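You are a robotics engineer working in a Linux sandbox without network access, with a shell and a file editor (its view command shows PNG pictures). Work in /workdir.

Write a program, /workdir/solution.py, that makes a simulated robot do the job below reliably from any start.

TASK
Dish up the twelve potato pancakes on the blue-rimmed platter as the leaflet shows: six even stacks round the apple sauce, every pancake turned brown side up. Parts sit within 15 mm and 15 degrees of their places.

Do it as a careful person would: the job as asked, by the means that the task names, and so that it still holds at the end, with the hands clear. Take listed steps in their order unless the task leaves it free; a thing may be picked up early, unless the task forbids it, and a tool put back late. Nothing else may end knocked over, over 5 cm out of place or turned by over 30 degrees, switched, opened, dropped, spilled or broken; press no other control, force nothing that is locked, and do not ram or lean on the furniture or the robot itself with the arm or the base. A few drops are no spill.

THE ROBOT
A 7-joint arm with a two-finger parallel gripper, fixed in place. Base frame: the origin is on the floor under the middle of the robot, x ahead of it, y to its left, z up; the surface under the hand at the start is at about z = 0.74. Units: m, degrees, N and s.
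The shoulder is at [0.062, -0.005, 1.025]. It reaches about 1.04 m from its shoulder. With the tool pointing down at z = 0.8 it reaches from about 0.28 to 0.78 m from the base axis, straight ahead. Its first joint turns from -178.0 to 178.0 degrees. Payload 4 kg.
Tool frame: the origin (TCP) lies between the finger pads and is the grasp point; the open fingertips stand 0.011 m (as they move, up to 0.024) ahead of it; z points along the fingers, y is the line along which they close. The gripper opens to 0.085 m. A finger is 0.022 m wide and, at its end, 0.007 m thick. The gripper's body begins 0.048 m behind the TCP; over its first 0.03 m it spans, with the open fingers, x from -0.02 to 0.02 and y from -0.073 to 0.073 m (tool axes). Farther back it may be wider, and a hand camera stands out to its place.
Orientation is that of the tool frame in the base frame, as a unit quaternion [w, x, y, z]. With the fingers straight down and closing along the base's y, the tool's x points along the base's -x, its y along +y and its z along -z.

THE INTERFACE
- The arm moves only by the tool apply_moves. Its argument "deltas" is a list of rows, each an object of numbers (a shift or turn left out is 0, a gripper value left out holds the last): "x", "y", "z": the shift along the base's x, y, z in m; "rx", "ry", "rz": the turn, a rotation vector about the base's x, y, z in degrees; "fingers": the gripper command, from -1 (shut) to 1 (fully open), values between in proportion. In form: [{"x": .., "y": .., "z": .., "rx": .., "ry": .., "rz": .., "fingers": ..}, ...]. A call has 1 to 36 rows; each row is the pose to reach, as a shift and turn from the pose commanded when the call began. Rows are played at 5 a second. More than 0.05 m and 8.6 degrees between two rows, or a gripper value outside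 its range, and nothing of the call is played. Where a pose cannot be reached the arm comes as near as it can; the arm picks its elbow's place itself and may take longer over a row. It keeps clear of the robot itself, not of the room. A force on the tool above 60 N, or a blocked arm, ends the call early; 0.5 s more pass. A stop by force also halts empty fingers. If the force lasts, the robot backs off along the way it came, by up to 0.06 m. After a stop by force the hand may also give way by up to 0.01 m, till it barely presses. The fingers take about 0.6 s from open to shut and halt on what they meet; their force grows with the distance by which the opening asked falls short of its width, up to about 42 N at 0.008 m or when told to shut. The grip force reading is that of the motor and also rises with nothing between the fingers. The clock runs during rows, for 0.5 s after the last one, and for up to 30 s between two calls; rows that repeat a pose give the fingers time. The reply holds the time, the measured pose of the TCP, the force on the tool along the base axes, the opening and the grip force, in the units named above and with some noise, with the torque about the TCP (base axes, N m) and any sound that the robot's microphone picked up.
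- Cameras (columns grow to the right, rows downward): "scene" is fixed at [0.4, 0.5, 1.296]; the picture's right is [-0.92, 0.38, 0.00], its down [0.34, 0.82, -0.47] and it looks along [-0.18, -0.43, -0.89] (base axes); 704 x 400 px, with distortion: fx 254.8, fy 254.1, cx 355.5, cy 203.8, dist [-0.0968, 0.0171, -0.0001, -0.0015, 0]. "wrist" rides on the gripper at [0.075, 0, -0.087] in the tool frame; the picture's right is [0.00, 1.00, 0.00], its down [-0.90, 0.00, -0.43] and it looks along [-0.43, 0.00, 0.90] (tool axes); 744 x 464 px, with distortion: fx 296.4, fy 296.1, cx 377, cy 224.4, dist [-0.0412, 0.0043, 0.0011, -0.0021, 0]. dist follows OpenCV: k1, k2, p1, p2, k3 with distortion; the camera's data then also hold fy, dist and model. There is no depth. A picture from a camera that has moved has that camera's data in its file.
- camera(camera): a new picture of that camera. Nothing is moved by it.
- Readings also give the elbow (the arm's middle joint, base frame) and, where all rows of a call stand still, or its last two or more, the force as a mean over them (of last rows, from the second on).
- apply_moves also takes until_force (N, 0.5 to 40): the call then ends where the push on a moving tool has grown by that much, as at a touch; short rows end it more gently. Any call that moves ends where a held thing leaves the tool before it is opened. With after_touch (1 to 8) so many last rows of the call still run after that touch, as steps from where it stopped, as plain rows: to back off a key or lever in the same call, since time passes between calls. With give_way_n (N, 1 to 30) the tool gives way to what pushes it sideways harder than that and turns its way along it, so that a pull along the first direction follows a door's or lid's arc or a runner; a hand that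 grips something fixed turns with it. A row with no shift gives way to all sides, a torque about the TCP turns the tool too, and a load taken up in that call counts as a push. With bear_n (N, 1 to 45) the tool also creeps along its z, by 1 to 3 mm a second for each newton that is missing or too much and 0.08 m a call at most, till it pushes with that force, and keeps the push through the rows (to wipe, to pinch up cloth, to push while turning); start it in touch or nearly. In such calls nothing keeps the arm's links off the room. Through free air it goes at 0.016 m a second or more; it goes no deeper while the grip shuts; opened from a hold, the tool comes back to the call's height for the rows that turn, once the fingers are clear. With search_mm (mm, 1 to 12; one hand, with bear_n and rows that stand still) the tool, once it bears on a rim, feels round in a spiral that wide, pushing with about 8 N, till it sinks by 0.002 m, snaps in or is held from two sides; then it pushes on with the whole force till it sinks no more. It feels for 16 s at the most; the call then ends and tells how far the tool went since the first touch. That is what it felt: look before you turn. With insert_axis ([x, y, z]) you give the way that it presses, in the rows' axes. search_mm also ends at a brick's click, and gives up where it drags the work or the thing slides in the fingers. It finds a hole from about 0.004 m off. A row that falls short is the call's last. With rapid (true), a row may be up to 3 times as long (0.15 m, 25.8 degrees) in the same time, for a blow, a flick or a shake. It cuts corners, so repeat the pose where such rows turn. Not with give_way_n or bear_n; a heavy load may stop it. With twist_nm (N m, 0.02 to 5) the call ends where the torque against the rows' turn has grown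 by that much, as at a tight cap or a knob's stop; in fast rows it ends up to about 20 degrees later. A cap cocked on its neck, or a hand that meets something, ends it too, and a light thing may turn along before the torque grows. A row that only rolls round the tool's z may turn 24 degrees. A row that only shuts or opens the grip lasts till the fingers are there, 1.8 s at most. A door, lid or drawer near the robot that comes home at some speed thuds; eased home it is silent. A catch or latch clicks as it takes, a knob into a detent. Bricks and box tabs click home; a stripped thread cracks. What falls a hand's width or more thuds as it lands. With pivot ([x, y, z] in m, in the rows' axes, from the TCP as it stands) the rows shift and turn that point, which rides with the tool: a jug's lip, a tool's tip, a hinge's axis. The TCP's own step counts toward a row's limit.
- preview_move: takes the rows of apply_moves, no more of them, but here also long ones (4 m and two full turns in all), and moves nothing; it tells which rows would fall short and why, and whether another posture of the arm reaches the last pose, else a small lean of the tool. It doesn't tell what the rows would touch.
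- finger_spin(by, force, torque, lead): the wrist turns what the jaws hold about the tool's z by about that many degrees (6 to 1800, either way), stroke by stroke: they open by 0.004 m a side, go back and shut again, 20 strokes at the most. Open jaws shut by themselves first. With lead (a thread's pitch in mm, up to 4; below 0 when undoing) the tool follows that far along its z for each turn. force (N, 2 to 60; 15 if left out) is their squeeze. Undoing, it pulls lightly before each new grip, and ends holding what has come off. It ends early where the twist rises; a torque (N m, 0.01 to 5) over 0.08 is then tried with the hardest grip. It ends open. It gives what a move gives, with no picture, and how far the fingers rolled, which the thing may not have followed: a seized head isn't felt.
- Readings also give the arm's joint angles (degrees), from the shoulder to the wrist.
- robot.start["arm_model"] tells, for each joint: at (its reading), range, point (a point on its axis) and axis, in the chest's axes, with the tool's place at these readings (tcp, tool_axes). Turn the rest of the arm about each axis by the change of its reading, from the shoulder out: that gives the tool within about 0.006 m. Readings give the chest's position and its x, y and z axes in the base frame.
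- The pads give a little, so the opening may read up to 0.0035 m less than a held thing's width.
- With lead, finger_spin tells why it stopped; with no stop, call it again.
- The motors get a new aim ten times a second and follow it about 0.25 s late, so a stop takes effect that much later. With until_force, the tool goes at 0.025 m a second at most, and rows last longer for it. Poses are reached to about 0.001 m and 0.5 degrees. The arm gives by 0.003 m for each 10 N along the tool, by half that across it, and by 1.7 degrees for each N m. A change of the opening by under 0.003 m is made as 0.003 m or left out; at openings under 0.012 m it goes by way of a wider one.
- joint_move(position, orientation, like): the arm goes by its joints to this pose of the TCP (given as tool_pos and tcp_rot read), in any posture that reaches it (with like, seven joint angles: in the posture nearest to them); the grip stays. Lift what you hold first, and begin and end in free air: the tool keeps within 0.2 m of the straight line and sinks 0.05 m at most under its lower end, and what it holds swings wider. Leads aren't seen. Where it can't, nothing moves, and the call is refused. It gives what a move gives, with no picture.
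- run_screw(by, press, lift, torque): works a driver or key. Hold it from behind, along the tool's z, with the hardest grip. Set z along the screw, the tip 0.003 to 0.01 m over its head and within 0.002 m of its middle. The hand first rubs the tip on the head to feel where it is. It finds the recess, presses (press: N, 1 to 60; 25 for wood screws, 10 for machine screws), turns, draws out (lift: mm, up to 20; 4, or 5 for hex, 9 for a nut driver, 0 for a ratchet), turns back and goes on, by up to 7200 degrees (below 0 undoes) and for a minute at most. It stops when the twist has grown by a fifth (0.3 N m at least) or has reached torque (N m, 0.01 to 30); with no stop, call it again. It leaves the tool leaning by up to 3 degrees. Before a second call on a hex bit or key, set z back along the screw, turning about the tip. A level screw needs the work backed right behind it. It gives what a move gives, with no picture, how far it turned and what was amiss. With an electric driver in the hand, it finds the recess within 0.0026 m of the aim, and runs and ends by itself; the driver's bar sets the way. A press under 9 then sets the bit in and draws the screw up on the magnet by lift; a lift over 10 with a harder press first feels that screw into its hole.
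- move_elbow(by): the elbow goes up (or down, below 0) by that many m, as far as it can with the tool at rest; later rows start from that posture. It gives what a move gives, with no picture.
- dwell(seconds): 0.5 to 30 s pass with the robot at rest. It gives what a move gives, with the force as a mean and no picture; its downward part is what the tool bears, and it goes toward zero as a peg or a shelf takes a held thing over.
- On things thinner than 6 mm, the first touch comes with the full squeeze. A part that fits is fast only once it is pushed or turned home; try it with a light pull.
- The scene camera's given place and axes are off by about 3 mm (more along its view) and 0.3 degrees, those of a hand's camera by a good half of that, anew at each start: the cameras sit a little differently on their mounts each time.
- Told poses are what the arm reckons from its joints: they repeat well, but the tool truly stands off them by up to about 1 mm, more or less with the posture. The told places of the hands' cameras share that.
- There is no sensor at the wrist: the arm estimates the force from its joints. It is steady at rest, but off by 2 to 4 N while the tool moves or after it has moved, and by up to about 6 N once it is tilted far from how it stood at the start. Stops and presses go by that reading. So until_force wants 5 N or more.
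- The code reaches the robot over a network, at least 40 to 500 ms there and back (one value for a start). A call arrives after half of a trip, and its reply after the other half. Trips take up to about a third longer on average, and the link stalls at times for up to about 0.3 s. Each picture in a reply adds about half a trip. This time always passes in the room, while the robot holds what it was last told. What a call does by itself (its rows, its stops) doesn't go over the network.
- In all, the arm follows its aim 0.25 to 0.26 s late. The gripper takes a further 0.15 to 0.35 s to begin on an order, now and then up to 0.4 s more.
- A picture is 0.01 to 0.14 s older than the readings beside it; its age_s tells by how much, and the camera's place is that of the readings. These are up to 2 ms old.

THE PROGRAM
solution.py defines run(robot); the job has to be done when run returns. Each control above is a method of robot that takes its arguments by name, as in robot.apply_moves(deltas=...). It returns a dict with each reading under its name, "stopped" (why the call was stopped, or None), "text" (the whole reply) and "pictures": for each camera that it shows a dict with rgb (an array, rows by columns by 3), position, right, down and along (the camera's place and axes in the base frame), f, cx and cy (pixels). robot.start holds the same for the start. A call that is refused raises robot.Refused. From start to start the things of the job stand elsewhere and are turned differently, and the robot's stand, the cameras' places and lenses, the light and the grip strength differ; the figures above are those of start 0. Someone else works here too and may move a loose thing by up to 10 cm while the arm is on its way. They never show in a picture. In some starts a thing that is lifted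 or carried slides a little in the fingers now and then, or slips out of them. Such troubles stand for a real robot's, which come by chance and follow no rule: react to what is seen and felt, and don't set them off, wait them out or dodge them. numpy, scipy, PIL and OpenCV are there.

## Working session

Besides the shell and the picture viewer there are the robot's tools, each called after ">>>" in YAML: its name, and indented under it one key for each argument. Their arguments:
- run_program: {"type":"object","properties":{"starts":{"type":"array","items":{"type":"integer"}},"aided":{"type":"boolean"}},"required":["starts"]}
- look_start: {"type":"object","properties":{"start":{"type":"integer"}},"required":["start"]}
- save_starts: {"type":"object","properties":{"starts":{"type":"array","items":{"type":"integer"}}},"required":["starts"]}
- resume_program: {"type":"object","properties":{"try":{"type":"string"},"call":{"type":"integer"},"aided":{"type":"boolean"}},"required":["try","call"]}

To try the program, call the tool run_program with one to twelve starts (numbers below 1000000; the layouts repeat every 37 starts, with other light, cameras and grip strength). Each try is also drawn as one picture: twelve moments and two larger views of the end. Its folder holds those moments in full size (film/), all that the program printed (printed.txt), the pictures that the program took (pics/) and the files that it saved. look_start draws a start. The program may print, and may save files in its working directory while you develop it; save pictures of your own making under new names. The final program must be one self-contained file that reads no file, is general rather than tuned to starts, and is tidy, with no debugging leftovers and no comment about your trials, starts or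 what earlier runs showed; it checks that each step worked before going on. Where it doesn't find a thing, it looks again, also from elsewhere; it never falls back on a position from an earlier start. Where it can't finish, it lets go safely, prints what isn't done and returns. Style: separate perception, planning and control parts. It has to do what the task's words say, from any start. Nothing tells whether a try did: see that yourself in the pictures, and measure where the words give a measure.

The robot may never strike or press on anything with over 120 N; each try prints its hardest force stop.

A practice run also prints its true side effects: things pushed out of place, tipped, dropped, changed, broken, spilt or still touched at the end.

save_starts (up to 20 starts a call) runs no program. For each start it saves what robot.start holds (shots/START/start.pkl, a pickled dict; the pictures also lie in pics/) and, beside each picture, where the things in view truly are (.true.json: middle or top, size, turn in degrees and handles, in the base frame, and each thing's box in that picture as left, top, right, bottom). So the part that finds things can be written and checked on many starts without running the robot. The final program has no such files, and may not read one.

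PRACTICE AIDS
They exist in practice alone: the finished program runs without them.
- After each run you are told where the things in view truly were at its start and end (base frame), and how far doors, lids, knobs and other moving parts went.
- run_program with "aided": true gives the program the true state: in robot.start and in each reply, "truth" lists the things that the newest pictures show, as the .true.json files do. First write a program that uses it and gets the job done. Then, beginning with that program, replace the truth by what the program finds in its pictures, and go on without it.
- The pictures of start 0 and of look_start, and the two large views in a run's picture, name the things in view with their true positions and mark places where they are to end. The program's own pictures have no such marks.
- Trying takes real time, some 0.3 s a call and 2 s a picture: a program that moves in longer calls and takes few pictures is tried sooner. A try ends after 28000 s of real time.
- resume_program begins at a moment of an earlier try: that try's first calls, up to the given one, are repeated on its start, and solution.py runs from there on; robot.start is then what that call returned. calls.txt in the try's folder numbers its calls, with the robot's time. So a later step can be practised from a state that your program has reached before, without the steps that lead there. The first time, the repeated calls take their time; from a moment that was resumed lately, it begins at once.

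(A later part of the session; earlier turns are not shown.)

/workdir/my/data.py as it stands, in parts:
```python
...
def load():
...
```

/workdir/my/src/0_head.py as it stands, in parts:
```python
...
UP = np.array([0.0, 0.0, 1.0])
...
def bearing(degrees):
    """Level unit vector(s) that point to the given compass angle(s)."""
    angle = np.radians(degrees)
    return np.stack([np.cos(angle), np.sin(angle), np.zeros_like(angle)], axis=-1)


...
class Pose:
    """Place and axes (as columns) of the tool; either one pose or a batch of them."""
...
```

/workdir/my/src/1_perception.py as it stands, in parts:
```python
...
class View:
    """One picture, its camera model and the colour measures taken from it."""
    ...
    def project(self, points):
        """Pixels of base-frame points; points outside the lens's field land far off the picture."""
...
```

```bash
cd /workdir && ls -la . my my/src runs | head -100 && cat my/src/0_head.py
```

```text
.:
total 36
drwxr-xr-x  7 agent agent 4096 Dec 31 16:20 .
drwxr-xr-x 22 root  root  4096 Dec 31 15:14 ..
drwxr-xr-x  3 agent agent 4096 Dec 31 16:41 my
drwxr-xr-x  2 agent agent 4096 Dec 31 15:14 pics
drwxr-xr-x 16 agent agent 4096 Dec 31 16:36 runs
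drwxr-xr-x 39 agent agent 4096 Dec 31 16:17 shots
-rw-r--r--  1 agent agent 5639 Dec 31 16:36 solution.py
drwxr-xr-x  3 agent agent 4096 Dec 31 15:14 start0

my:
total 21624
drwxr-xr-x 3 agent agent    4096 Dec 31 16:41 .
drwxr-xr-x 7 agent agent    4096 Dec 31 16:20 ..
-rw-r--r-- 1 agent agent     700 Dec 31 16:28 cam.py
-rw-r--r-- 1 agent agent    1495 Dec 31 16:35 col.py
-rw-r--r-- 1 agent agent     870 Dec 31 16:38 data.py
-rw-r--r-- 1 agent agent    1325 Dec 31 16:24 geo.py
-rw-r--r-- 1 agent agent    1814 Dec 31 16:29 kin.py
-rw-r--r-- 1 agent agent 1272683 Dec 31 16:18 leaf.png
-rw-r--r-- 1 agent agent    1539 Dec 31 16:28 leaf.py
-rw-r--r-- 1 agent agent    1588 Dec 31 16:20 lib.py
-rw-r--r-- 1 agent agent 3775518 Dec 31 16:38 m.png
-rw-r--r-- 1 agent agent 3852441 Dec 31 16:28 m2.png
-rw-r--r-- 1 agent agent     586 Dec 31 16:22 mont.py
drwxr-xr-x 2 agent agent    4096 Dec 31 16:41 src
-rw-r--r-- 1 agent agent     818 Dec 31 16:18 stat.py
-rw-r--r-- 1 agent agent     462 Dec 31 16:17 tile.py
-rw-r--r-- 1 agent agent 4489738 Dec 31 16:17 tile_a.png
-rw-r--r-- 1 agent agent 4370792 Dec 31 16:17 tile_b.png
-rw-r--r-- 1 agent agent 4301072 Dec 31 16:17 tile_c.png
-rw-r--r-- 1 agent agent     362 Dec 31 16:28 tilew.py
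-rw-r--r-- 1 agent agent    2317 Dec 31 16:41 tp.py
-rw-r--r-- 1 agent agent     354 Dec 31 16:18 z.py

my/src:
total 36
drwxr-xr-x 2 agent agent  4096 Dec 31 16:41 .
drwxr-xr-x 3 agent agent  4096 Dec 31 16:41 ..
-rw-r--r-- 1 agent agent  5746 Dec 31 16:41 0_head.py
-rw-r--r-- 1 agent agent 17875 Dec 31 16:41 1_perception.py

runs:
total 64
drwxr-xr-x 16 agent agent 4096 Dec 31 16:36 .
drwxr-xr-x  7 agent agent 4096 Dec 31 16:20 ..
drwxr-xr-x  3 agent agent 4096 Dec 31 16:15 002_start1
drwxr-xr-x  4 agent agent 4096 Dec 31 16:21 004_start0
drwxr-xr-x  4 agent agent 4096 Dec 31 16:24 005_start0
drwxr-xr-x  4 agent agent 4096 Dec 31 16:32 006_start0
drwxr-xr-x  4 agent agent 4096 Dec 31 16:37 007_start0
drwxr-xr-x  4 agent agent 4096 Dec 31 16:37 007_start12
drwxr-xr-x  4 agent agent 4096 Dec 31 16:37 007_start14
drwxr-xr-x  4 agent agent 4096 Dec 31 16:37 007_start15
drwxr-xr-x  4 agent agent 4096 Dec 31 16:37 007_start19
drwxr-xr-x  4 agent agent 4096 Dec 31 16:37 007_start22
drwxr-xr-x  4 agent agent 4096 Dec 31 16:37 007_start26
drwxr-xr-x  4 agent agent 4096 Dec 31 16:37 007_start31
drwxr-xr-x  4 agent agent 4096 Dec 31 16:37 007_start32
drwxr-xr-x  4 agent agent 4096 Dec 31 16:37 007_start5
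"""Dish up twelve potato pancakes in six stacks round the apple sauce, brown side up.

The order is the leaflet's: the cup goes to the middle of the platter, then come a
ring of six pancakes and a second ring on top.  A pancake that lies pale side up is
taken with the hand leaning one way, stood on a rack with the hand leaning the other
way, and left to tip over; then it is served like the others.

Parts: shared geometry, perception, planning, control, and the job itself.
Lengths are in m, angles in degrees, places in the base frame.
"""
from dataclasses import dataclass, field, replace

import cv2
import numpy as np
from scipy.optimize import least_squares
from scipy.spatial.transform import Rotation

# ============================================================================
# Shared geometry
# ============================================================================

UP = np.array([0.0, 0.0, 1.0])

TABLE = 0.74
RACK_TOP = TABLE + 0.018
RACK_HALF = np.array([0.137, 0.092])
PLATTER_FLOOR = TABLE + 0.006
PLATTER_RIM = TABLE + 0.016
PLATTER_RADIUS = 0.135
PLATTER_FLAT_RADIUS = 0.112
BLUE_BAND_RADIUS, BLUE_BAND_Z = 0.1265, TABLE + 0.0135
CAKE_RADIUS, CAKE_THICKNESS = 0.029, 0.012
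CUP_RADIUS, CUP_HEIGHT = 0.027, 0.040
LEAFLET_HALF_WIDTH, LEAFLET_DEPTH, LEAFLET_HEIGHT, LEAFLET_LEAN = 0.21, 0.20, 0.27, 26.0

STACKS, LAYERS = 6, 2
RING_RADIUS = 0.081

FULL_OPENING = 0.085
PAD_HALF_WIDTH = 0.011
CAMERA_IN_TOOL = np.array([0.075, 0.0, -0.087])
CAMERA_PITCH = 25.5


def unit(vector):
    return vector / np.linalg.norm(vector, axis=-1, keepdims=True)


def bearing(degrees):
    """Level unit vector(s) that point to the given compass angle(s)."""
    angle = np.radians(degrees)
    return np.stack([np.cos(angle), np.sin(angle), np.zeros_like(angle)], axis=-1)


def heading_of(vector):
    return np.degrees(np.arctan2(vector[..., 1], vector[..., 0]))


def angle_between(a, b):
    return np.degrees(np.arccos(np.clip(np.sum(a * b, axis=-1), -1.0, 1.0)))


def level_distance(a, b):
    return np.linalg.norm(np.asarray(a)[..., :2] - np.asarray(b)[..., :2], axis=-1)


def at_height(point, z):
    return np.array([point[0], point[1], z])


def plane_axes(normal):
    """Two unit vectors that span the plane across `normal`; the first is level."""
    first = np.cross(UP, normal)
    first = unit(first) if np.linalg.norm(first) > 1e-6 else np.array([1.0, 0.0, 0.0])
    return first, np.cross(normal, first)


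@dataclass
class Pose:
    """Place and axes (as columns) of the tool; either one pose or a batch of them."""
    place: np.ndarray
    axes: np.ndarray

    def __getitem__(self, index):
        return Pose(self.place[index], self.axes[index])

    def shifted(self, by):
        return Pose(self.place + by, self.axes)

    def to_base(self, points):
        return points @ np.swapaxes(self.axes, -1, -2) + self.place[..., None, :]

    def to_tool(self, point):
        return (point - self.place) @ self.axes


@dataclass(eq=False)
class Pancake:
    """A pancake, or a stack of `layers`: middle and upward normal of the top one."""
    centre: np.ndarray
    normal: np.ndarray
    brown_up: bool = True
    layers: int = 1
    misfit: float = 0.0

    @property
    def tilt(self):
        return angle_between(self.normal, UP)


@dataclass(eq=False)
class Placed:
    """Where a rack's middle or the middle of the leaflet's front edge is, and its heading."""
    centre: np.ndarray
    heading: float

    def local(self, points):
        offset = np.asarray(points)[..., :2] - self.centre[:2]
        return np.stack([offset @ bearing(self.heading + turn)[:2] for turn in (0, 90)], axis=-1)


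@dataclass
class Scene:
    """What the robot believes to be on the table."""
    platter: np.ndarray = None
    cup: np.ndarray = None
    leaflet: Placed = None
    racks: list = field(default_factory=list)
    pancakes: list = field(default_factory=list)

    def on_platter(self, point):
        return level_distance(point, self.platter) < PLATTER_FLAT_RADIUS


def fingertip(opening):
    """How far the fingertips stand ahead of the TCP; they advance as they close."""
    link = 0.0571
    return np.sqrt(link ** 2 - (opening / 2 - 0.005) ** 2) - 0.032


def prism(outline, x_from, x_to):
    return np.array([(x, y, z) for y, z in outline for x in (x_from, x_to)])


def block(x_from, x_to, half_y, z_from, z_to):
    return prism([(y, z) for y in (-half_y, half_y) for z in (z_from, z_to)], x_from, x_to)


def finger_parts(opening):
    """Corners of the two fingers, in the tool frame."""
    y, z = opening / 2, fingertip(opening)
    outline = [(y, z), (y + 0.007, z), (y + 0.014, z - 0.009), (y + 0.014, z - 0.038), (y, z - 0.038)]
    finger = prism(outline, -PAD_HALF_WIDTH, PAD_HALF_WIDTH)
    return [finger, finger * [1, -1, 1]]


def knuckle_parts(opening):
    """Corners of the links behind the fingers and of the palm, in the tool frame."""
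    y, z = opening / 2, fingertip(opening)
    outline = [(y + 0.002, z - 0.036), (y + 0.018, z - 0.036), (y + 0.031, z - 0.043),
               (0.07, -0.09), (0.0, -0.09), (0.0, -0.07)]
    links = prism(outline, -0.02, 0.02)
    return [links, links * [1, -1, 1], block(-0.02, 0.02, 0.022, -0.09, -0.048)]


def wrist_parts():
    """Corners of the rest of the hand: connector, camera, its housing and the wrist tube."""
    camera = np.array([(x, y, z) for y in (-0.016, 0.016)
                       for x, z in ((0.089, -0.081), (0.097, -0.102), (0.04, -0.125), (0.06, -0.092))])
    tube = np.vstack([radius * bearing(np.arange(0, 360, 45)) + z * UP
                      for radius, z in ((0.04, -0.10), (0.05, -0.35))])
    return [block(-0.056, -0.03, 0.016, -0.12, -0.08), camera, block(0.03, 0.082, 0.05, -0.165, -0.14), tube]
```

```bash
cd /workdir && cat my/src/1_perception.py
```

```text
# ============================================================================
# Perception
# ============================================================================

FOOD_WARMTH = 0.26      # colour measures, all relative to the green of the table
BLUE_WARMTH = -0.35
BROWN_REDNESS = 0.33


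class View:
    """One picture, its camera model and the colour measures taken from it."""

    def __init__(self, picture, tool=None, opening=FULL_OPENING):
        self.origin = np.array(picture["position"], float)
        self.axes = np.array([picture[name] for name in ("right", "down", "along")], float)
        self.focal = np.array([picture["f"], picture.get("fy", picture["f"])])
        self.principal = np.array([picture["cx"], picture["cy"]])
        self.distortion = np.array(picture.get("dist", np.zeros(5)), float)
        rgb = cv2.GaussianBlur(np.asarray(picture["rgb"], np.float32), (0, 0), 0.8)
        self.clear = np.ones(rgb.shape[:2], np.float32)
        if tool is not None:
            self._mask_hand(tool, opening)
        red, green, blue = cv2.split(np.log(rgb + 6))
        redness, yellowness = red - green, green - blue
        table = self._table_colour(redness, yellowness, rgb[..., 1])
        self.redness = redness - table[0]
        self.warmth = self.redness + yellowness - table[1]
        self.food = (self.warmth > FOOD_WARMTH).astype(np.float32)
        self.blue = (self.warmth < BLUE_WARMTH).astype(np.float32)
        off_green = cv2.GaussianBlur(np.hypot(self.redness, yellowness - table[1]), (0, 0), 1.0)
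        self.green = (off_green < 0.11).astype(np.float32)
        ridges = cv2.morphologyEx(red, cv2.MORPH_TOPHAT, np.ones((7, 7), np.uint8))
        self.wire = np.clip(ridges / 0.15, 0, 1) * (1 - np.maximum(self.food, self.blue))

    def _mask_hand(self, tool, opening):
        for corners in finger_parts(opening) + knuckle_parts(opening):
            local = (tool.to_base(corners) - self.origin) @ self.axes.T
            pixels = local[:, :2] / local[:, 2:] * self.focal + self.principal
            cv2.fillConvexPoly(self.clear, cv2.convexHull(pixels.astype(np.int32)), 0)
        self.clear = cv2.erode(self.clear, np.ones((13, 13), np.uint8))

    def _table_colour(self, redness, yellowness, brightness):
        """The commonest greenish colour; it serves as the picture's white balance."""
        greenish = ((yellowness - redness > 0.1) & (yellowness > 0.03) & (yellowness < 0.4)
                    & (redness < 0.17) & (brightness > 40) & (brightness < 215) & (self.clear > 0))
        if greenish.sum() < 500:
            return 0.0, 0.22
        return np.median(redness[greenish]), np.median(yellowness[greenish])

    def project(self, points):
        """Pixels of base-frame points; points outside the lens's field land far off the picture."""
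        local = (points - self.origin) @ self.axes.T
        depth = np.maximum(local[..., 2], 1e-4)
        x, y = local[..., 0] / depth, local[..., 1] / depth
        k1, k2, p1, p2, k3 = self.distortion
        r2 = np.minimum(x * x + y * y, 10.0)
        radial = 1 + r2 * (k1 + r2 * (k2 + r2 * k3))
        bent = np.stack([x * radial + 2 * p1 * x * y + p2 * (r2 + 2 * x * x),
                         y * radial + 2 * p2 * x * y + p1 * (r2 + 2 * y * y)], axis=-1)
        return np.where((r2 < 4.0)[..., None], bent * self.focal + self.principal, -1e3)

    def sample(self, points, *measures):
        """Whether each point is in clear view, then the named measures there."""
        pixels = np.atleast_2d(self.project(points).T).T.astype(np.float32)
        pixels = pixels.reshape(-1, *pixels.shape[-2:]) if pixels.ndim < 3 else pixels
        values = [cv2.remap(getattr(self, name), pixels, None, cv2.INTER_LINEAR).reshape(points.shape[:-1])
                  for name in ("clear", *measures)]
        return [values[0] > 0.99, *values[1:]]

    def shows(self, centre, radius=0.035):
        """The share of a level ring round `centre` that is in clear view."""
        return self.sample(centre + radius * bearing(np.arange(0, 360, 20)))[0].mean()


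class Grid:
    """A square map of the table, seen from above."""

    def __init__(self, centre, reach, cell):
        self.cell = cell
        self.corner = np.asarray(centre[:2]) - reach
        self.size = int(round(2 * reach / cell)) + 1
        self.xy = self.corner + cell * np.moveaxis(np.indices((self.size, self.size)), 0, -1)

    def points(self, z):
        return np.dstack([self.xy, np.full(self.xy.shape[:2], z)])

    def index(self, points):
        cells = np.clip(np.rint((points[..., :2] - self.corner) / self.cell), 0, self.size - 1).astype(int)
        return cells[..., 0], cells[..., 1]

    def paint(self, views, measure, z):
        """A measure's mean over the views on the plane at height z, and where it is known."""
        total, count = np.zeros((2, self.size, self.size), np.float32)
        points = self.points(z)
        for view in views:
            clear, values = view.sample(points, measure)
            total += clear * values
            count += clear
        return total / np.maximum(count, 1), count > 0

    def match(self, image, *zones):
        """For each cell, the weighted means of `image` over (weight, mask) zones centred there."""
        kernel = sum(weight * mask / mask.sum() for weight, mask in zones)
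        return cv2.filter2D(image.astype(np.float32), -1, kernel.astype(np.float32),
                            borderType=cv2.BORDER_CONSTANT)

    def offsets(self, reach):
        cells = int(reach / self.cell)
        return self.cell * (np.moveaxis(np.indices((2 * cells + 1,) * 2), 0, -1) - cells)

    def peak(self, score):
        index = np.unravel_index(np.argmax(score), score.shape)
        return self.xy[index], float(score[index])


def find_platter(views, near, reach):
    """The middle of the platter's floor, from its blue band; None if too little of that shows."""
    grid = Grid(near, reach + PLATTER_RADIUS, 0.002)
    blue, _ = grid.paint(views, "blue", BLUE_BAND_Z)
    off_band = np.abs(np.linalg.norm(grid.offsets(0.15), axis=-1) - BLUE_BAND_RADIUS)
    centre, score = grid.peak(grid.match(blue, (1, off_band < 0.005), (-1, (off_band > 0.012) & (off_band < 0.02))))
    if score < 0.2:
        return None
    band = grid.xy[(blue > 0.4) & (np.abs(level_distance(grid.xy, centre) - BLUE_BAND_RADIUS) < 0.01)]
    if np.linalg.norm(unit(band - centre).mean(axis=0)) > 0.85:
        return None
    fit = least_squares(lambda c: 1000 * (level_distance(band, c) - BLUE_BAND_RADIUS), centre, x_scale=0.001)
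    return at_height(fit.x, PLATTER_FLOOR)


def best_placement(grid, image, zones_of, reach, headings, allowed):
    """Where and how turned a pattern of zones fits `image` best, and how well."""
    offsets = grid.offsets(reach)

    def best_at(heading):
        local = Placed(np.zeros(2), heading).local(offsets)
        centre, score = grid.peak(np.where(allowed, grid.match(image, *zones_of(local)), -np.inf))
        return score, Placed(at_height(centre, TABLE), heading)

    _, coarse = max(map(best_at, headings), key=lambda result: result[0])
    return max(map(best_at, coarse.heading + np.arange(-2.0, 2.1, 1.0)), key=lambda result: result[0])


def find_rack(views, near, reach, avoid=()):
    """A rack within `reach` of `near`: a wire frame with wires inside it and none outside."""
    grid = Grid(near, reach + 0.19, 0.003)
    wire, known = grid.paint(views, "wire", RACK_TOP - 0.002)

    def zones(local):
        outside = np.max(np.abs(local) - RACK_HALF, axis=-1)
        return ((0.5, np.abs(outside + 0.002) < 0.003), (0.5, outside < -0.005),
                (-1, (outside > 0.004) & (outside < 0.016)))

    allowed = known & (level_distance(grid.xy, near) < reach)
    for other in avoid:
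        allowed &= level_distance(grid.xy, other) > 0.18
    if not allowed.any():
        return None
    score, rack = best_placement(grid, wire, zones, 0.19, np.arange(0, 180, 4.0), allowed)
    rack.score = score
    return rack if score > 0.12 else None


def find_leaflet(views, platter):
    """The leaflet's front edge: a straight border behind the platter, with table before and beside it."""
    grid = Grid(platter, 0.75, 0.005)
    green, known = grid.paint(views, "green", TABLE)

    def zones(local):
        behind, aside = local[..., 0], np.abs(local[..., 1]) - LEAFLET_HALF_WIDTH
        return ((0.4, (aside < 0) & (behind < -0.003) & (behind > -0.025)),
                (-0.4, (aside < 0) & (behind > 0.003) & (behind < 0.025)),
                (0.2, (aside > 0.012) & (aside < 0.04) & (np.abs(behind - 0.01) < 0.015)))

    outward = heading_of(platter)
    allowed = ((grid.xy - platter[:2]) @ bearing(outward)[:2] > 0.12) & (level_distance(grid.xy, platter) < 0.5)
    score, leaflet = best_placement(grid, known * (2 * green - 1), zones, 0.26,
                                    outward + np.arange(-60, 61, 4.0), allowed)
    leaflet.score = score
    return leaflet if score > 0.55 else None


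def find_blobs(views, near, reach):
    """Places where something of a pancake's or the sauce's colour and size may lie."""
    grid = Grid(near, reach + 0.06, 0.002)
    points = grid.points(RACK_TOP + 0.005)
    distance = np.linalg.norm(grid.offsets(0.05), axis=-1)
    blobs = []
    for view in views:
        clear, food = view.sample(points, "food")
        score = grid.match(food * clear, (1, distance < 0.02), (-1, (distance > 0.038) & (distance < 0.048)))
        score = cv2.GaussianBlur(score, (0, 0), 2.0)
        peaks = (score > 0.25) & (score >= cv2.dilate(score, np.ones((17, 17), np.uint8)))
        blobs += zip(score[peaks], points[peaks])
    blobs.sort(key=lambda blob: -blob[0])
    return [place for _, place in blobs if level_distance(place, near) < reach]


class Outline:
    """The edge of a round thing in several views, as sight lines that graze it."""

    SPOKES = np.arange(0, 360, 7.5)
    RADII = np.arange(0.0, 0.046, 0.0005)
    FAN = np.radians(np.arange(-80, 81, 8))

    def __init__(self, views, centre, belongs):
        origins, planes, ends, self.spokes_in_view = [], [], [], 0
        for view in views:
            across, along = plane_axes(unit(centre - view.origin))
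            spokes = bearing(self.SPOKES)[:, :2] @ np.array([across, along])
            clear, warmth = view.sample(centre + self.RADII[:, None] * spokes[:, None], "warmth")
            if clear[:, :30].mean() < 0.7:
                continue
            last = np.argmax(np.cumsum(clear * belongs(warmth, clear, self.RADII), axis=1), axis=1)
            beyond = np.minimum(last + 5, len(self.RADII) - 1)
            in_view = clear[np.arange(len(last)), beyond] & clear[np.arange(len(last)), last]
            found = in_view & (last > 4) & (last < len(self.RADII) - 4)
            self.spokes_in_view += in_view.sum()
            edge = centre + (self.RADII[last[found], None] + 0.00025) * spokes[found]
            sight = unit(edge - view.origin)
            sideways = unit(np.cross(sight, spokes[found]))
            outward = np.cross(sideways, sight)
            planes.append(np.cos(self.FAN)[:, None] * outward[:, None] + np.sin(self.FAN)[:, None] * sideways[:, None])
            ends.append(edge)
            origins.append(view.origin)
        self.origins = origins
        self.planes = np.concatenate(planes) if planes else np.zeros((0, len(self.FAN), 3))
        self.offsets = np.einsum("nkj,nj->nk", self.planes, np.concatenate(ends) if ends else np.zeros((0, 3)))

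    def __len__(self):
        return len(self.planes)

    def gaps(self, centre, normal, radius, height, rounding):
        """By how many mm each sight line passes outside a cylinder with rounded edges."""
        axial = np.abs(self.planes @ normal)
        extent = ((radius - rounding) * np.sqrt(np.maximum(1 - axial ** 2, 1e-9))
                  + (height / 2 - rounding) * axial + rounding)
        return 1000 * np.max(self.offsets - self.planes @ centre - extent, axis=1)

    def misfit(self, gaps):
        """0 where the whole visible edge lies on the model, 1 where none of it does."""
        return 1 - np.sum(1 / (1 + (gaps / 2.0) ** 2)) / max(self.spokes_in_view, 1)

    def fit(self, shape, start, scale):
        """Fit the parameters of `shape`, which turns them into a cylinder; give them and the misfit."""
        result = least_squares(lambda values: self.gaps(*shape(values)), start, x_scale=scale,
                               loss="cauchy", f_scale=2.0, xtol=1e-3, ftol=1e-3, max_nfev=25)
        return result.x, self.misfit(result.fun)


def food_membership(warmth, clear, radii):
    core = np.median(warmth[clear & (radii < 0.012)])
    return np.clip((warmth - np.clip(0.5 * core, 0.2, 0.42)) / 0.1, -1.5, 1)


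def cup_membership(warmth, _clear, radii):
    return np.where(warmth < BLUE_WARMTH, 1.0, np.where((radii < 0.024) & (warmth > 0), 0.2, -0.4))


def cake_shape(centre, normal, layers=1):
    """The cylinder that a pancake fills, or a stack with that pancake on top."""
    return (centre - (layers - 1) * CAKE_THICKNESS / 2 * normal, normal,
            CAKE_RADIUS - 0.0005, layers * CAKE_THICKNESS, 0.004)


def is_sauce(views, place):
    """Whether the food at `place` is ringed with blue."""
    ring = place + np.arange(0.016, 0.044, 0.001)[:, None] * bearing(np.arange(0, 360, 15))[:, None]
    for view in views:
        clear, blue = view.sample(ring, "blue")
        if np.mean(np.any(clear & (blue > 0.5), axis=1)) > 0.7:
            return True
    return False


def fit_cup(views, guess, free_height=True):
    """The middle of the upright cup near `guess`, or None."""
    centre, misfit = guess, 1.0
    for _ in range(3):
        outline = Outline(views, centre + 0.01 * UP, cup_membership)
        if len(outline) < 20:
            return None
        size = 3 if free_height and len(outline.origins) > 1 else 2
        values, misfit = outline.fit(lambda v: (np.r_[v, centre[size:]], UP, CUP_RADIUS, CUP_HEIGHT, 0.002),
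                                     centre[:size], 0.001)
        centre = np.r_[values, centre[size:]]
    return centre if misfit < 0.55 else None


def resting_heights(scene, place):
    """(top pancake's height, layers) for each way in which pancakes may lie flat at `place`."""
    if scene.on_platter(place):
        floors = [PLATTER_FLOOR]
    else:
        floors = [TABLE, RACK_TOP]
    return [(floor + (layers - 0.5) * CAKE_THICKNESS, layers) for floor in floors
            for layers in ((1, 2, 3) if floor == PLATTER_FLOOR else (1,))]


def fit_flat(outline, guess, z, layers):
    values, misfit = outline.fit(lambda v: cake_shape(at_height(v, z), UP, layers), guess[:2], 0.001)
    return Pancake(at_height(values, z), UP, layers=layers, misfit=misfit)


def fit_leaning(outline, guess, lean):
    def normal(values):
        return Rotation.from_rotvec([values[3], values[4], 0.0]).apply(UP)

    values, misfit = outline.fit(lambda v: cake_shape(v[:3], normal(v)), np.r_[guess, lean[:2]],
                                 [0.001, 0.001, 0.001, 0.04, 0.04])
    return Pancake(values[:3], normal(values) * np.sign(normal(values)[2]), misfit=misfit)


def face_redness(views, centre, normal):
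    """How red the face is that `normal` points out of, in the views that show it; else None."""
    face = (centre + normal * CAKE_THICKNESS / 2 + np.array([0.005, 0.011, 0.017])[:, None, None]
            * (bearing(np.arange(0, 360, 20))[:, :2] @ np.array(plane_axes(normal))))
    values = [redness[clear] for view in views if angle_between(unit(view.origin - centre), normal) < 75
              for clear, redness in [view.sample(face, "redness")]]
    values = np.concatenate(values) if values else []
    return np.percentile(values, 65) if len(values) > 15 else None


def fit_pancake(views, guess, scene):
    """The pancake or stack near `guess`, flat if that explains its outline; or None."""
    cake = None
    for _ in range(3):
        outline = Outline(views, guess, food_membership)
        if len(outline) < 20:
            return None
        cake = min((fit_flat(outline, guess, *rest) for rest in resting_heights(scene, guess)),
                   key=lambda fit: fit.misfit)
        if len(outline.origins) > 1 and cake.misfit > 0.15:
            leans = [0.6 * bearing(angle) for angle in (0.0, 90.0, 180.0, 270.0)]
            leaning = min((fit_leaning(outline, guess, lean) for lean in leans), key=lambda fit: fit.misfit)
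            if leaning.misfit < cake.misfit - 0.1:
                cake = leaning
        moved, guess = np.linalg.norm(cake.centre - guess), cake.centre
        if moved < 0.003:
            break
    if cake.misfit > 0.55 or not TABLE < cake.centre[2] < TABLE + 0.06:
        return None
    redness = face_redness(views, cake.centre, cake.normal)
    if redness is None:
        cake.normal = -cake.normal
        redness = face_redness(views, cake.centre, cake.normal)
    if redness is None:
        return None
    cake.brown_up = redness > BROWN_REDNESS
    cake.redness = redness; cake.views = len(outline.origins)
    return cake


def find_food(views, near, reach, scene):
    """The pancakes within `reach` of `near`, and the cup if it is there too."""
    pancakes, cup, tried = [], None, []
    for place in find_blobs(views, near, reach):
        if any(level_distance(place, other) < 0.012 for other in tried):
            continue
        if any(level_distance(place, cake.centre) < 0.025 for cake in pancakes):
            continue
        tried.append(place)
        if is_sauce(views, place):
            cup = fit_cup(views, place) if cup is None else cup
            continue
        cake = fit_pancake(views, place, scene)
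        if cake and all(np.linalg.norm(cake.centre - other.centre) > 0.02 for other in pancakes):
            pancakes.append(cake)
    return pancakes, cup
```

```bash
cd /workdir && cat my/tp.py my/data.py my/kin.py my/lib.py my/mont.py; cat solution.py
```

```text
import sys,time; sys.path.insert(0,'/workdir/my')
from data import load
exec(open('my/src/0_head.py').read()+open('my/src/1_perception.py').read())
np.set_printoptions(precision=1,suppress=True,linewidth=200)
D=load()
def mk(e): return View(e['cam'],Pose(e['p'],e['R']),e['opening'])
def cmp(c,T):
    t=min(T,key=lambda t:np.linalg.norm(t['centre']-c.centre)); e=1000*(c.centre-t['centre'])
    tt=min(t['tilt'],180-t['tilt'])
    return t,e,tt
for k,d in D.items():
    t0=time.time()
    V=[mk(e) for e in d['log']]; T=[t for t in d['all'] if 'fried' in t['name']]
    tp=np.array([t['centre'] for t in d['all'] if t['name']=='round platter'][0])
    tc=np.array([t['centre'] for t in d['all'] if 'sauce cup' in t['name']][0])
    sc=Scene(); sc.platter=find_platter(V[:3],[0.45,0.1],0.5)
    s='%d platter %s'%(k,1000*(sc.platter-tp)[:2])
    for i in range(2):
        r=find_rack(V[:3],sc.platter,0.45,[sc.platter]+[r.centre for r in sc.racks])
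        if r is None: s+=' NO RACK'; continue
        sc.racks.append(r); t=min([t for t in d['all'] if t['name']=='draining rack'],key=lambda t:level_distance(t['centre'],r.centre))
        s+=' rack %s %.0f s%.2f'%(1000*(r.centre-t['centre'])[:2],(r.heading-t['yaw'])%180-90,r.score)
    l=find_leaflet(V,sc.platter); t=[t for t in d['all'] if 'platter leaflet' in t['name']][0]
    s+=' leaf '+('None' if l is None else '%s %.0f s%.2f'%(1000*l.local(np.array(t['centre'])),l.heading-t['yaw']-90,l.score))
    t1=time.time()
    P,cup=find_food(V[:3],sc.platter,0.55,sc)
    print(s,'cup',None if cup is None else 1000*(cup-tc),len(P),'t %.1f %.1f'%(t1-t0,time.time()-t1))
    for c in P:
        t,e,tt=cmp(c,T)
        if np.abs(e).max()>4 or abs(tt-c.tilt)>6 or c.brown_up!=(t['tilt']<90) or abs(c.redness-BROWN_REDNESS)<0.07: print('     S',e,'tilt %.0f/%.0f'%(c.tilt,t['tilt']),'mis %.2f red %.2f v%d'%(c.misfit,c.redness,c.views))
    for i in range(3,len(V),2):
        t=d['log'][i]['target']; g=np.array(t['centre'])
        P,cup=find_food(V[i:i+2],g,0.03,sc)
        if 'cup' in t['name']: print('     cup',None if cup is None else 1000*(cup-tc),len(P))
        elif not P: print('     MISSED',t)
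        for c in P:
            t,e,tt=cmp(c,T); print('     C',e,'tilt %.0f/%.0f'%(c.tilt,t['tilt']),'mis %.2f red %.2f v%d'%(c.misfit,c.redness,c.views))
import pickle,glob,cv2,numpy as np
def load():
    D={}
    for f in sorted(glob.glob('/workdir/runs/007_start*/data.pkl')):
        d=pickle.load(open(f,'rb'))
        for e in d['log']: e['cam']['rgb']=cv2.imdecode(e['cam']['png'],1)
        T=[]
        for t in d['all']:
            if all(t['name']!=u['name'] or np.linalg.norm(np.subtract(t['centre'],u['centre']))>0.02 for u in T): T.append(t)
        d['all']=T
        D[int(f.split('start')[1].split('/')[0])]=d
    return D
if __name__=='__main__':
    D=load(); ims=[]
    for k in (0,15,22,26):
        L=D[k]['log']
        ims.append(np.hstack([cv2.resize(L[i]['cam']['rgb'][:,:,::-1],(496,309),interpolation=cv2.INTER_AREA) for i in (0,2,5,8)]))
    cv2.imwrite('my/m.png',np.vstack(ims))
    for k,d in D.items(): print(k,[(t['name'],t['centre'],t['yaw']) for t in d['all'] if 'leaflet' in t['name']])
UP=np.array([0,0,1.0])
def hand_R(heading,tilt=0.0):
    h=np.array([np.cos(np.radians(heading)),np.sin(np.radians(heading)),0]); s,c=np.sin(np.radians(tilt)),np.cos(np.radians(tilt))
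    x,z=c*h+s*UP,s*h-c*UP
    return np.c_[x,np.cross(z,x),z]
def tip(w): return 0.011+np.sqrt(0.0571**2-(w/2-0.005)**2)-0.043
class Kin:
    def __init__(s,start):
        m=start['arm_model']; ax=np.array(start['chest axes']); o=np.array(start['chest position'])
        s.q0=np.radians(m['at']); s.lim=np.radians(m['range']); s.pt=np.array(m['point'])@ax+o; s.ax=np.array(m['axis'])@ax
        s.ax/=np.linalg.norm(s.ax,axis=1)[:,None]
        s.tcp=np.array(m['tcp'])@ax+o; s.R=quat_R(start['tcp_rot'])
    def fk(s,q):
        n=len(q); R=np.tile(np.eye(3),(n,1,1)); t=np.zeros((n,3)); P=[];A=[]
        for j in range(7):
            P.append(R@s.pt[j]+t); A.append(R@s.ax[j])
            R=R@Rot.from_rotvec(np.outer(q[:,j]-s.q0[j],s.ax[j])).as_matrix()
            t=P[-1]-R@s.pt[j]
        return R@s.tcp+t,R@s.R,np.stack(P,1),np.stack(A,1)
    def ik(s,p,R,q,it=30,pull=0.0):
        q=q.copy()
        for i in range(it):
            tp,tR,P,A=s.fk(q)
            e=np.c_[p-tp,0.3*Rot.from_matrix(R@tR.transpose(0,2,1)).as_rotvec()]
            J=np.concatenate([np.cross(A,tp[:,None]-P),0.3*A],2).transpose(0,2,1)
            Ji=J.transpose(0,2,1)@np.linalg.inv(J@J.transpose(0,2,1)+1e-4*np.eye(6))
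            b=np.zeros_like(q); b[:,2]=-pull*q[:,2]
            dq=b+(Ji@(e-(J@b[...,None])[...,0])[...,None])[...,0]
            dq*=np.minimum(1,0.4/np.abs(dq).max(1,keepdims=True).clip(1e-9)); q+=dq
        return q,np.linalg.norm(e,axis=1)
    def seed(s,p,R):
        az=np.arctan2(p[1],p[0]-0.06); hd=np.arctan2(R[1,1],R[0,1])+np.pi/2
        return np.array([[az,0.6,0,1.5,0,1.0,(az-hd+np.pi)%(2*np.pi)-np.pi]])
import numpy as np, pickle, cv2
from scipy.spatial.transform import Rotation as Rot
def quat_R(q): return Rot.from_quat([q[1],q[2],q[3],q[0]]).as_matrix()
def tool_R(yaw,tilt=0.0):
    R0=np.array([[-1,0,0],[0,1,0],[0,0,-1.]])
    return Rot.from_euler('z',yaw,degrees=True).as_matrix()@Rot.from_euler('y',-tilt,degrees=True).as_matrix()@R0
class A:
    def __init__(s,robot):
        s.r=robot; s.last=robot.start; s.n=0; s.f=1.0
    @property
    def p(s): return np.array(s.last['tool_pos'])
    @property
    def R(s): return quat_R(s.last['tcp_rot'])
    def rows(s,p,R=None,step=0.04,astep=8.0):
        R=s.R if R is None else R
        d=np.array(p)-s.p; rv=Rot.from_matrix(R@s.R.T).as_rotvec(degrees=True)
        n=int(max(1,np.ceil(np.linalg.norm(d)/step),np.ceil(np.linalg.norm(rv)/astep)))
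        return [dict(zip(('x','y','z','rx','ry','rz'),map(float,np.r_[d,rv]*(i+1)/n))) for i in range(n)]
    def go(s,p,R=None,step=0.04,**k):
        while True:
            rows=s.rows(p,R,step)
            s.last=s.r.apply_moves(deltas=rows[:36],**k)
            if len(rows)<=36 or s.last['stopped']: break
        s.show('go')
    def show(s,t):
        l=s.last
        print(t,l['time_s'],l['tool_pos'],'F',l['force'],'op',l['opening'],l['grasp_force'],l['joint angles'],l['stopped'],list(l.get('pictures',{})))
    def grip(s,w,n=4):
        s.last=s.r.apply_moves(deltas=[{'fingers':float(np.clip(w/0.085*2-1,-1,1))}]*n); s.show('grip %.4f'%w)
    def pic(s,cam='wrist'):
        r=s.r.camera(camera=cam); pickle.dump(r,open(f'p{s.n:02d}.pkl','wb')); s.n+=1
        return r
import sys,pickle,cv2,numpy as np
out=sys.argv[1]; cols=int(sys.argv[2]); sc=float(sys.argv[3]); ims=[]
for f in sys.argv[4:]:
    if f.endswith('.pkl'):
        r=pickle.load(open(f,'rb')); im=list(r['pictures'].values())[0]['rgb'][:,:,::-1]
    else: im=cv2.imread(f)
    im=cv2.resize(im,(int(744*sc),int(464*sc)),interpolation=cv2.INTER_AREA if sc<1 else cv2.INTER_CUBIC)
    cv2.putText(im,f.split('/')[-1],(5,18),0,0.55,(0,255,255),1); ims.append(im)
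while len(ims)%cols: ims.append(ims[0]*0)
cv2.imwrite(out,np.vstack([np.hstack(ims[i:i+cols]) for i in range(0,len(ims),cols)]))
import numpy as np, pickle, cv2
from scipy.spatial.transform import Rotation as Rot
def quat_R(q): return Rot.from_quat([q[1],q[2],q[3],q[0]]).as_matrix()
def tool_R(yaw,tilt=0.0):
    R0=np.array([[-1,0,0],[0,1,0],[0,0,-1.]])
    return Rot.from_euler('z',yaw,degrees=True).as_matrix()@Rot.from_euler('y',-tilt,degrees=True).as_matrix()@R0
class A:
    def __init__(s,robot):
        s.r=robot; s.last=robot.start; s.n=0; s.f=1.0
    @property
    def p(s): return np.array(s.last['tool_pos'])
    @property
    def R(s): return quat_R(s.last['tcp_rot'])
    def rows(s,p,R=None,step=0.04,astep=8.0):
        R=s.R if R is None else R
        d=np.array(p)-s.p; rv=Rot.from_matrix(R@s.R.T).as_rotvec(degrees=True)
        n=int(max(1,np.ceil(np.linalg.norm(d)/step),np.ceil(np.linalg.norm(rv)/astep)))
        return [dict(zip(('x','y','z','rx','ry','rz'),map(float,np.r_[d,rv]*(i+1)/n))) for i in range(n)]
    def go(s,p,R=None,step=0.04,**k):
        while True:
            rows=s.rows(p,R,step)
            s.last=s.r.apply_moves(deltas=rows[:36],**k)
            if len(rows)<=36 or s.last['stopped']: break
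        s.show('go')
    def show(s,t):
        l=s.last
        print(t,l['time_s'],l['tool_pos'],'F',l['force'],'op',l['opening'],l['grasp_force'],l['joint angles'],l['stopped'],list(l.get('pictures',{})))
    def grip(s,w,n=4):
        s.last=s.r.apply_moves(deltas=[{'fingers':float(np.clip(w/0.085*2-1,-1,1))}]*n); s.show('grip %.4f'%w)
    def pic(s,cam='wrist'):
        r=s.r.camera(camera=cam); pickle.dump(r,open(f'p{s.n:02d}.pkl','wb')); s.n+=1
        return r
UP=np.array([0,0,1.0])
def hand_R(heading,tilt=0.0):
    h=np.array([np.cos(np.radians(heading)),np.sin(np.radians(heading)),0]); s,c=np.sin(np.radians(tilt)),np.cos(np.radians(tilt))
    x,z=c*h+s*UP,s*h-c*UP
    return np.c_[x,np.cross(z,x),z]
def tip(w): return 0.011+np.sqrt(0.0571**2-(w/2-0.005)**2)-0.043
class Kin:
    def __init__(s,start):
        m=start['arm_model']; ax=np.array(start['chest axes']); o=np.array(start['chest position'])
        s.q0=np.radians(m['at']); s.lim=np.radians(m['range']); s.pt=np.array(m['point'])@ax+o; s.ax=np.array(m['axis'])@ax
        s.ax/=np.linalg.norm(s.ax,axis=1)[:,None]
        s.tcp=np.array(m['tcp'])@ax+o; s.R=quat_R(start['tcp_rot'])
    def fk(s,q):
        n=len(q); R=np.tile(np.eye(3),(n,1,1)); t=np.zeros((n,3)); P=[];A=[]
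        for j in range(7):
            P.append(R@s.pt[j]+t); A.append(R@s.ax[j])
            R=R@Rot.from_rotvec(np.outer(q[:,j]-s.q0[j],s.ax[j])).as_matrix()
            t=P[-1]-R@s.pt[j]
        return R@s.tcp+t,R@s.R,np.stack(P,1),np.stack(A,1)
    def ik(s,p,R,q,it=30,pull=0.0):
        q=q.copy()
        for i in range(it):
            tp,tR,P,A=s.fk(q)
            e=np.c_[p-tp,0.3*Rot.from_matrix(R@tR.transpose(0,2,1)).as_rotvec()]
            J=np.concatenate([np.cross(A,tp[:,None]-P),0.3*A],2).transpose(0,2,1)
            Ji=J.transpose(0,2,1)@np.linalg.inv(J@J.transpose(0,2,1)+1e-4*np.eye(6))
            b=np.zeros_like(q); b[:,2]=-pull*q[:,2]
            dq=b+(Ji@(e-(J@b[...,None])[...,0])[...,None])[...,0]
            dq*=np.minimum(1,0.4/np.abs(dq).max(1,keepdims=True).clip(1e-9)); q+=dq
        return q,np.linalg.norm(e,axis=1)
    def seed(s,p,R):
        az=np.arctan2(p[1],p[0]-0.06); hd=np.arctan2(R[1,1],R[0,1])+np.pi/2
        return np.array([[az,0.6,0,1.5,0,1.0,(az-hd+np.pi)%(2*np.pi)-np.pi]])
import zlib
def run(robot):
    a=A(robot); k=Kin(robot.start); log=[]; T={}
    def note(r):
        for t in r['truth']: T[(t['name'],tuple(np.round(t['centre'],2)))]=t
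    note(robot.start)
    def pic(tag,target=None):
        r=robot.camera(camera='wrist'); note(r); c=dict(r['pictures']['wrist']); c['png']=cv2.imencode('.png',c.pop('rgb'))[1]
        log.append(dict(tag=tag,cam=c,p=a.p,R=a.R,opening=a.last['opening'],truth=r['truth'],target=target))
    def jm(p,R):
        q,e=k.ik(np.array([p]),R[None],k.seed(p,R),pull=0.5)
        a.last=robot.joint_move(position=list(map(float,p)),orientation=list(map(float,np.roll(Rot.from_matrix(R).as_quat(),1))),like=list(map(float,np.degrees(q[0])))); a.show('jm')
    pl=[np.array(t['centre']) for t in T.values() if t['name']=='round platter'][0]
    az=np.degrees(np.arctan2(pl[1],pl[0]-0.06)); h=hand_R(az)[:,0]; y=hand_R(az)[:,1]
    for i,s in enumerate((-0.2,0,0.2)):
        R=hand_R(az,22); cam=np.r_[pl[:2],1.19]-0.07*h+s*y; p=cam-R@[0.075,0,-0.087]
        (jm if i==0 else a.go)(p,R); pic('survey')
    print(robot.preview_move(deltas=[{'z':-0.1}])['text'])
    P=[t for t in T.values() if 'fried' in t['name']]
    P=[t for i,t in enumerate(P) if all(np.linalg.norm(np.subtract(t['centre'],u['centre']))>0.02 for u in P[:i])]
    odd=[t for t in P if t['tilt'] not in (0,180) or t['centre'][2]<0.75][:3]
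    pale=[t for t in P if t['tilt']==180]
    sel=odd+[pale[int(pl[0]*1000)%5]]+[t for t in T.values() if 'sauce cup' in t['name']][:1]
    sel.sort(key=lambda t:np.arctan2(t['centre'][1],t['centre'][0]))
    for t in sel:
        c=np.array(t['centre']); az=np.degrees(np.arctan2(c[1],c[0]-0.06)); h=hand_R(az)[:,0]; y=hand_R(az)[:,1]
        a.go(np.r_[a.p[:2]-0.03*h[:2],max(a.p[2],0.93)])
        for s in (-0.06,0.06):
            R=hand_R(az,30); cam=np.r_[c[:2],0.99]-0.09*h+s*y; p=cam-R@[0.075,0,-0.087]
            a.go(p,R); pic('close',t)
    a.go(np.r_[pl[:2],0.95],hand_R(np.degrees(np.arctan2(pl[1],pl[0]))+70,0))
    a.last=robot.move_elbow(by=-0.05); a.show('elbow down'); print(a.last['elbow'])
    a.last=robot.move_elbow(by=0.3); a.show('elbow up'); print(a.last['text'])
    pickle.dump(dict(log=log,all=list(T.values())),open('data.pkl','wb'))
```

```bash
cd /workdir && cat > my/pale.py <<'EOF'
import sys,time; sys.path.insert(0,'/workdir/my')
from data import load
exec(open('my/src/0_head.py').read()+open('my/src/1_perception.py').read())
D=load()
def mk(e): return View(e['cam'],Pose(e['p'],e['R']),e['opening'])
rows=[]
for k,d in list(D.items())[:8]:
    for i in range(3,len(d['log']),2):
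        t=d['log'][i]['target']
        if t.get('tilt')!=180: continue
        tiles=[]
        for e in d['log'][i:i+1]:
            v=mk(e); c=np.array(t['centre']); px=v.project(c[None])[0].astype(int)
            x0,y0=px-55
            crop=lambda im: cv2.resize(im[max(y0,0):y0+110,max(x0,0):x0+110],(330,330),interpolation=cv2.INTER_CUBIC)
            im=crop(e['cam']['rgb'])[:,:,::-1].copy()
            for z in (-0.004,0.004):
                ring=(v.project(c+0.029*bearing(np.arange(0,360,10))+z*UP)-[x0,y0]+0.5)*3-0.5
                for p in ring: cv2.circle(im,tuple(np.rint(p).astype(int)),1,(255,0,0) if z>0 else (0,0,255),-1)
            w=cv2.applyColorMap(np.clip(crop(v.warmth)*200+60,0,255).astype(np.uint8),cv2.COLORMAP_JET)
            tiles+= [im,w]
        rows.append(np.vstack(tiles))
cv2.imwrite('my/m.png',np.vstack([np.hstack(rows[:4]),np.hstack(rows[4:8])]))
EOF
python3 my/pale.py
```

```text
(no output)
```

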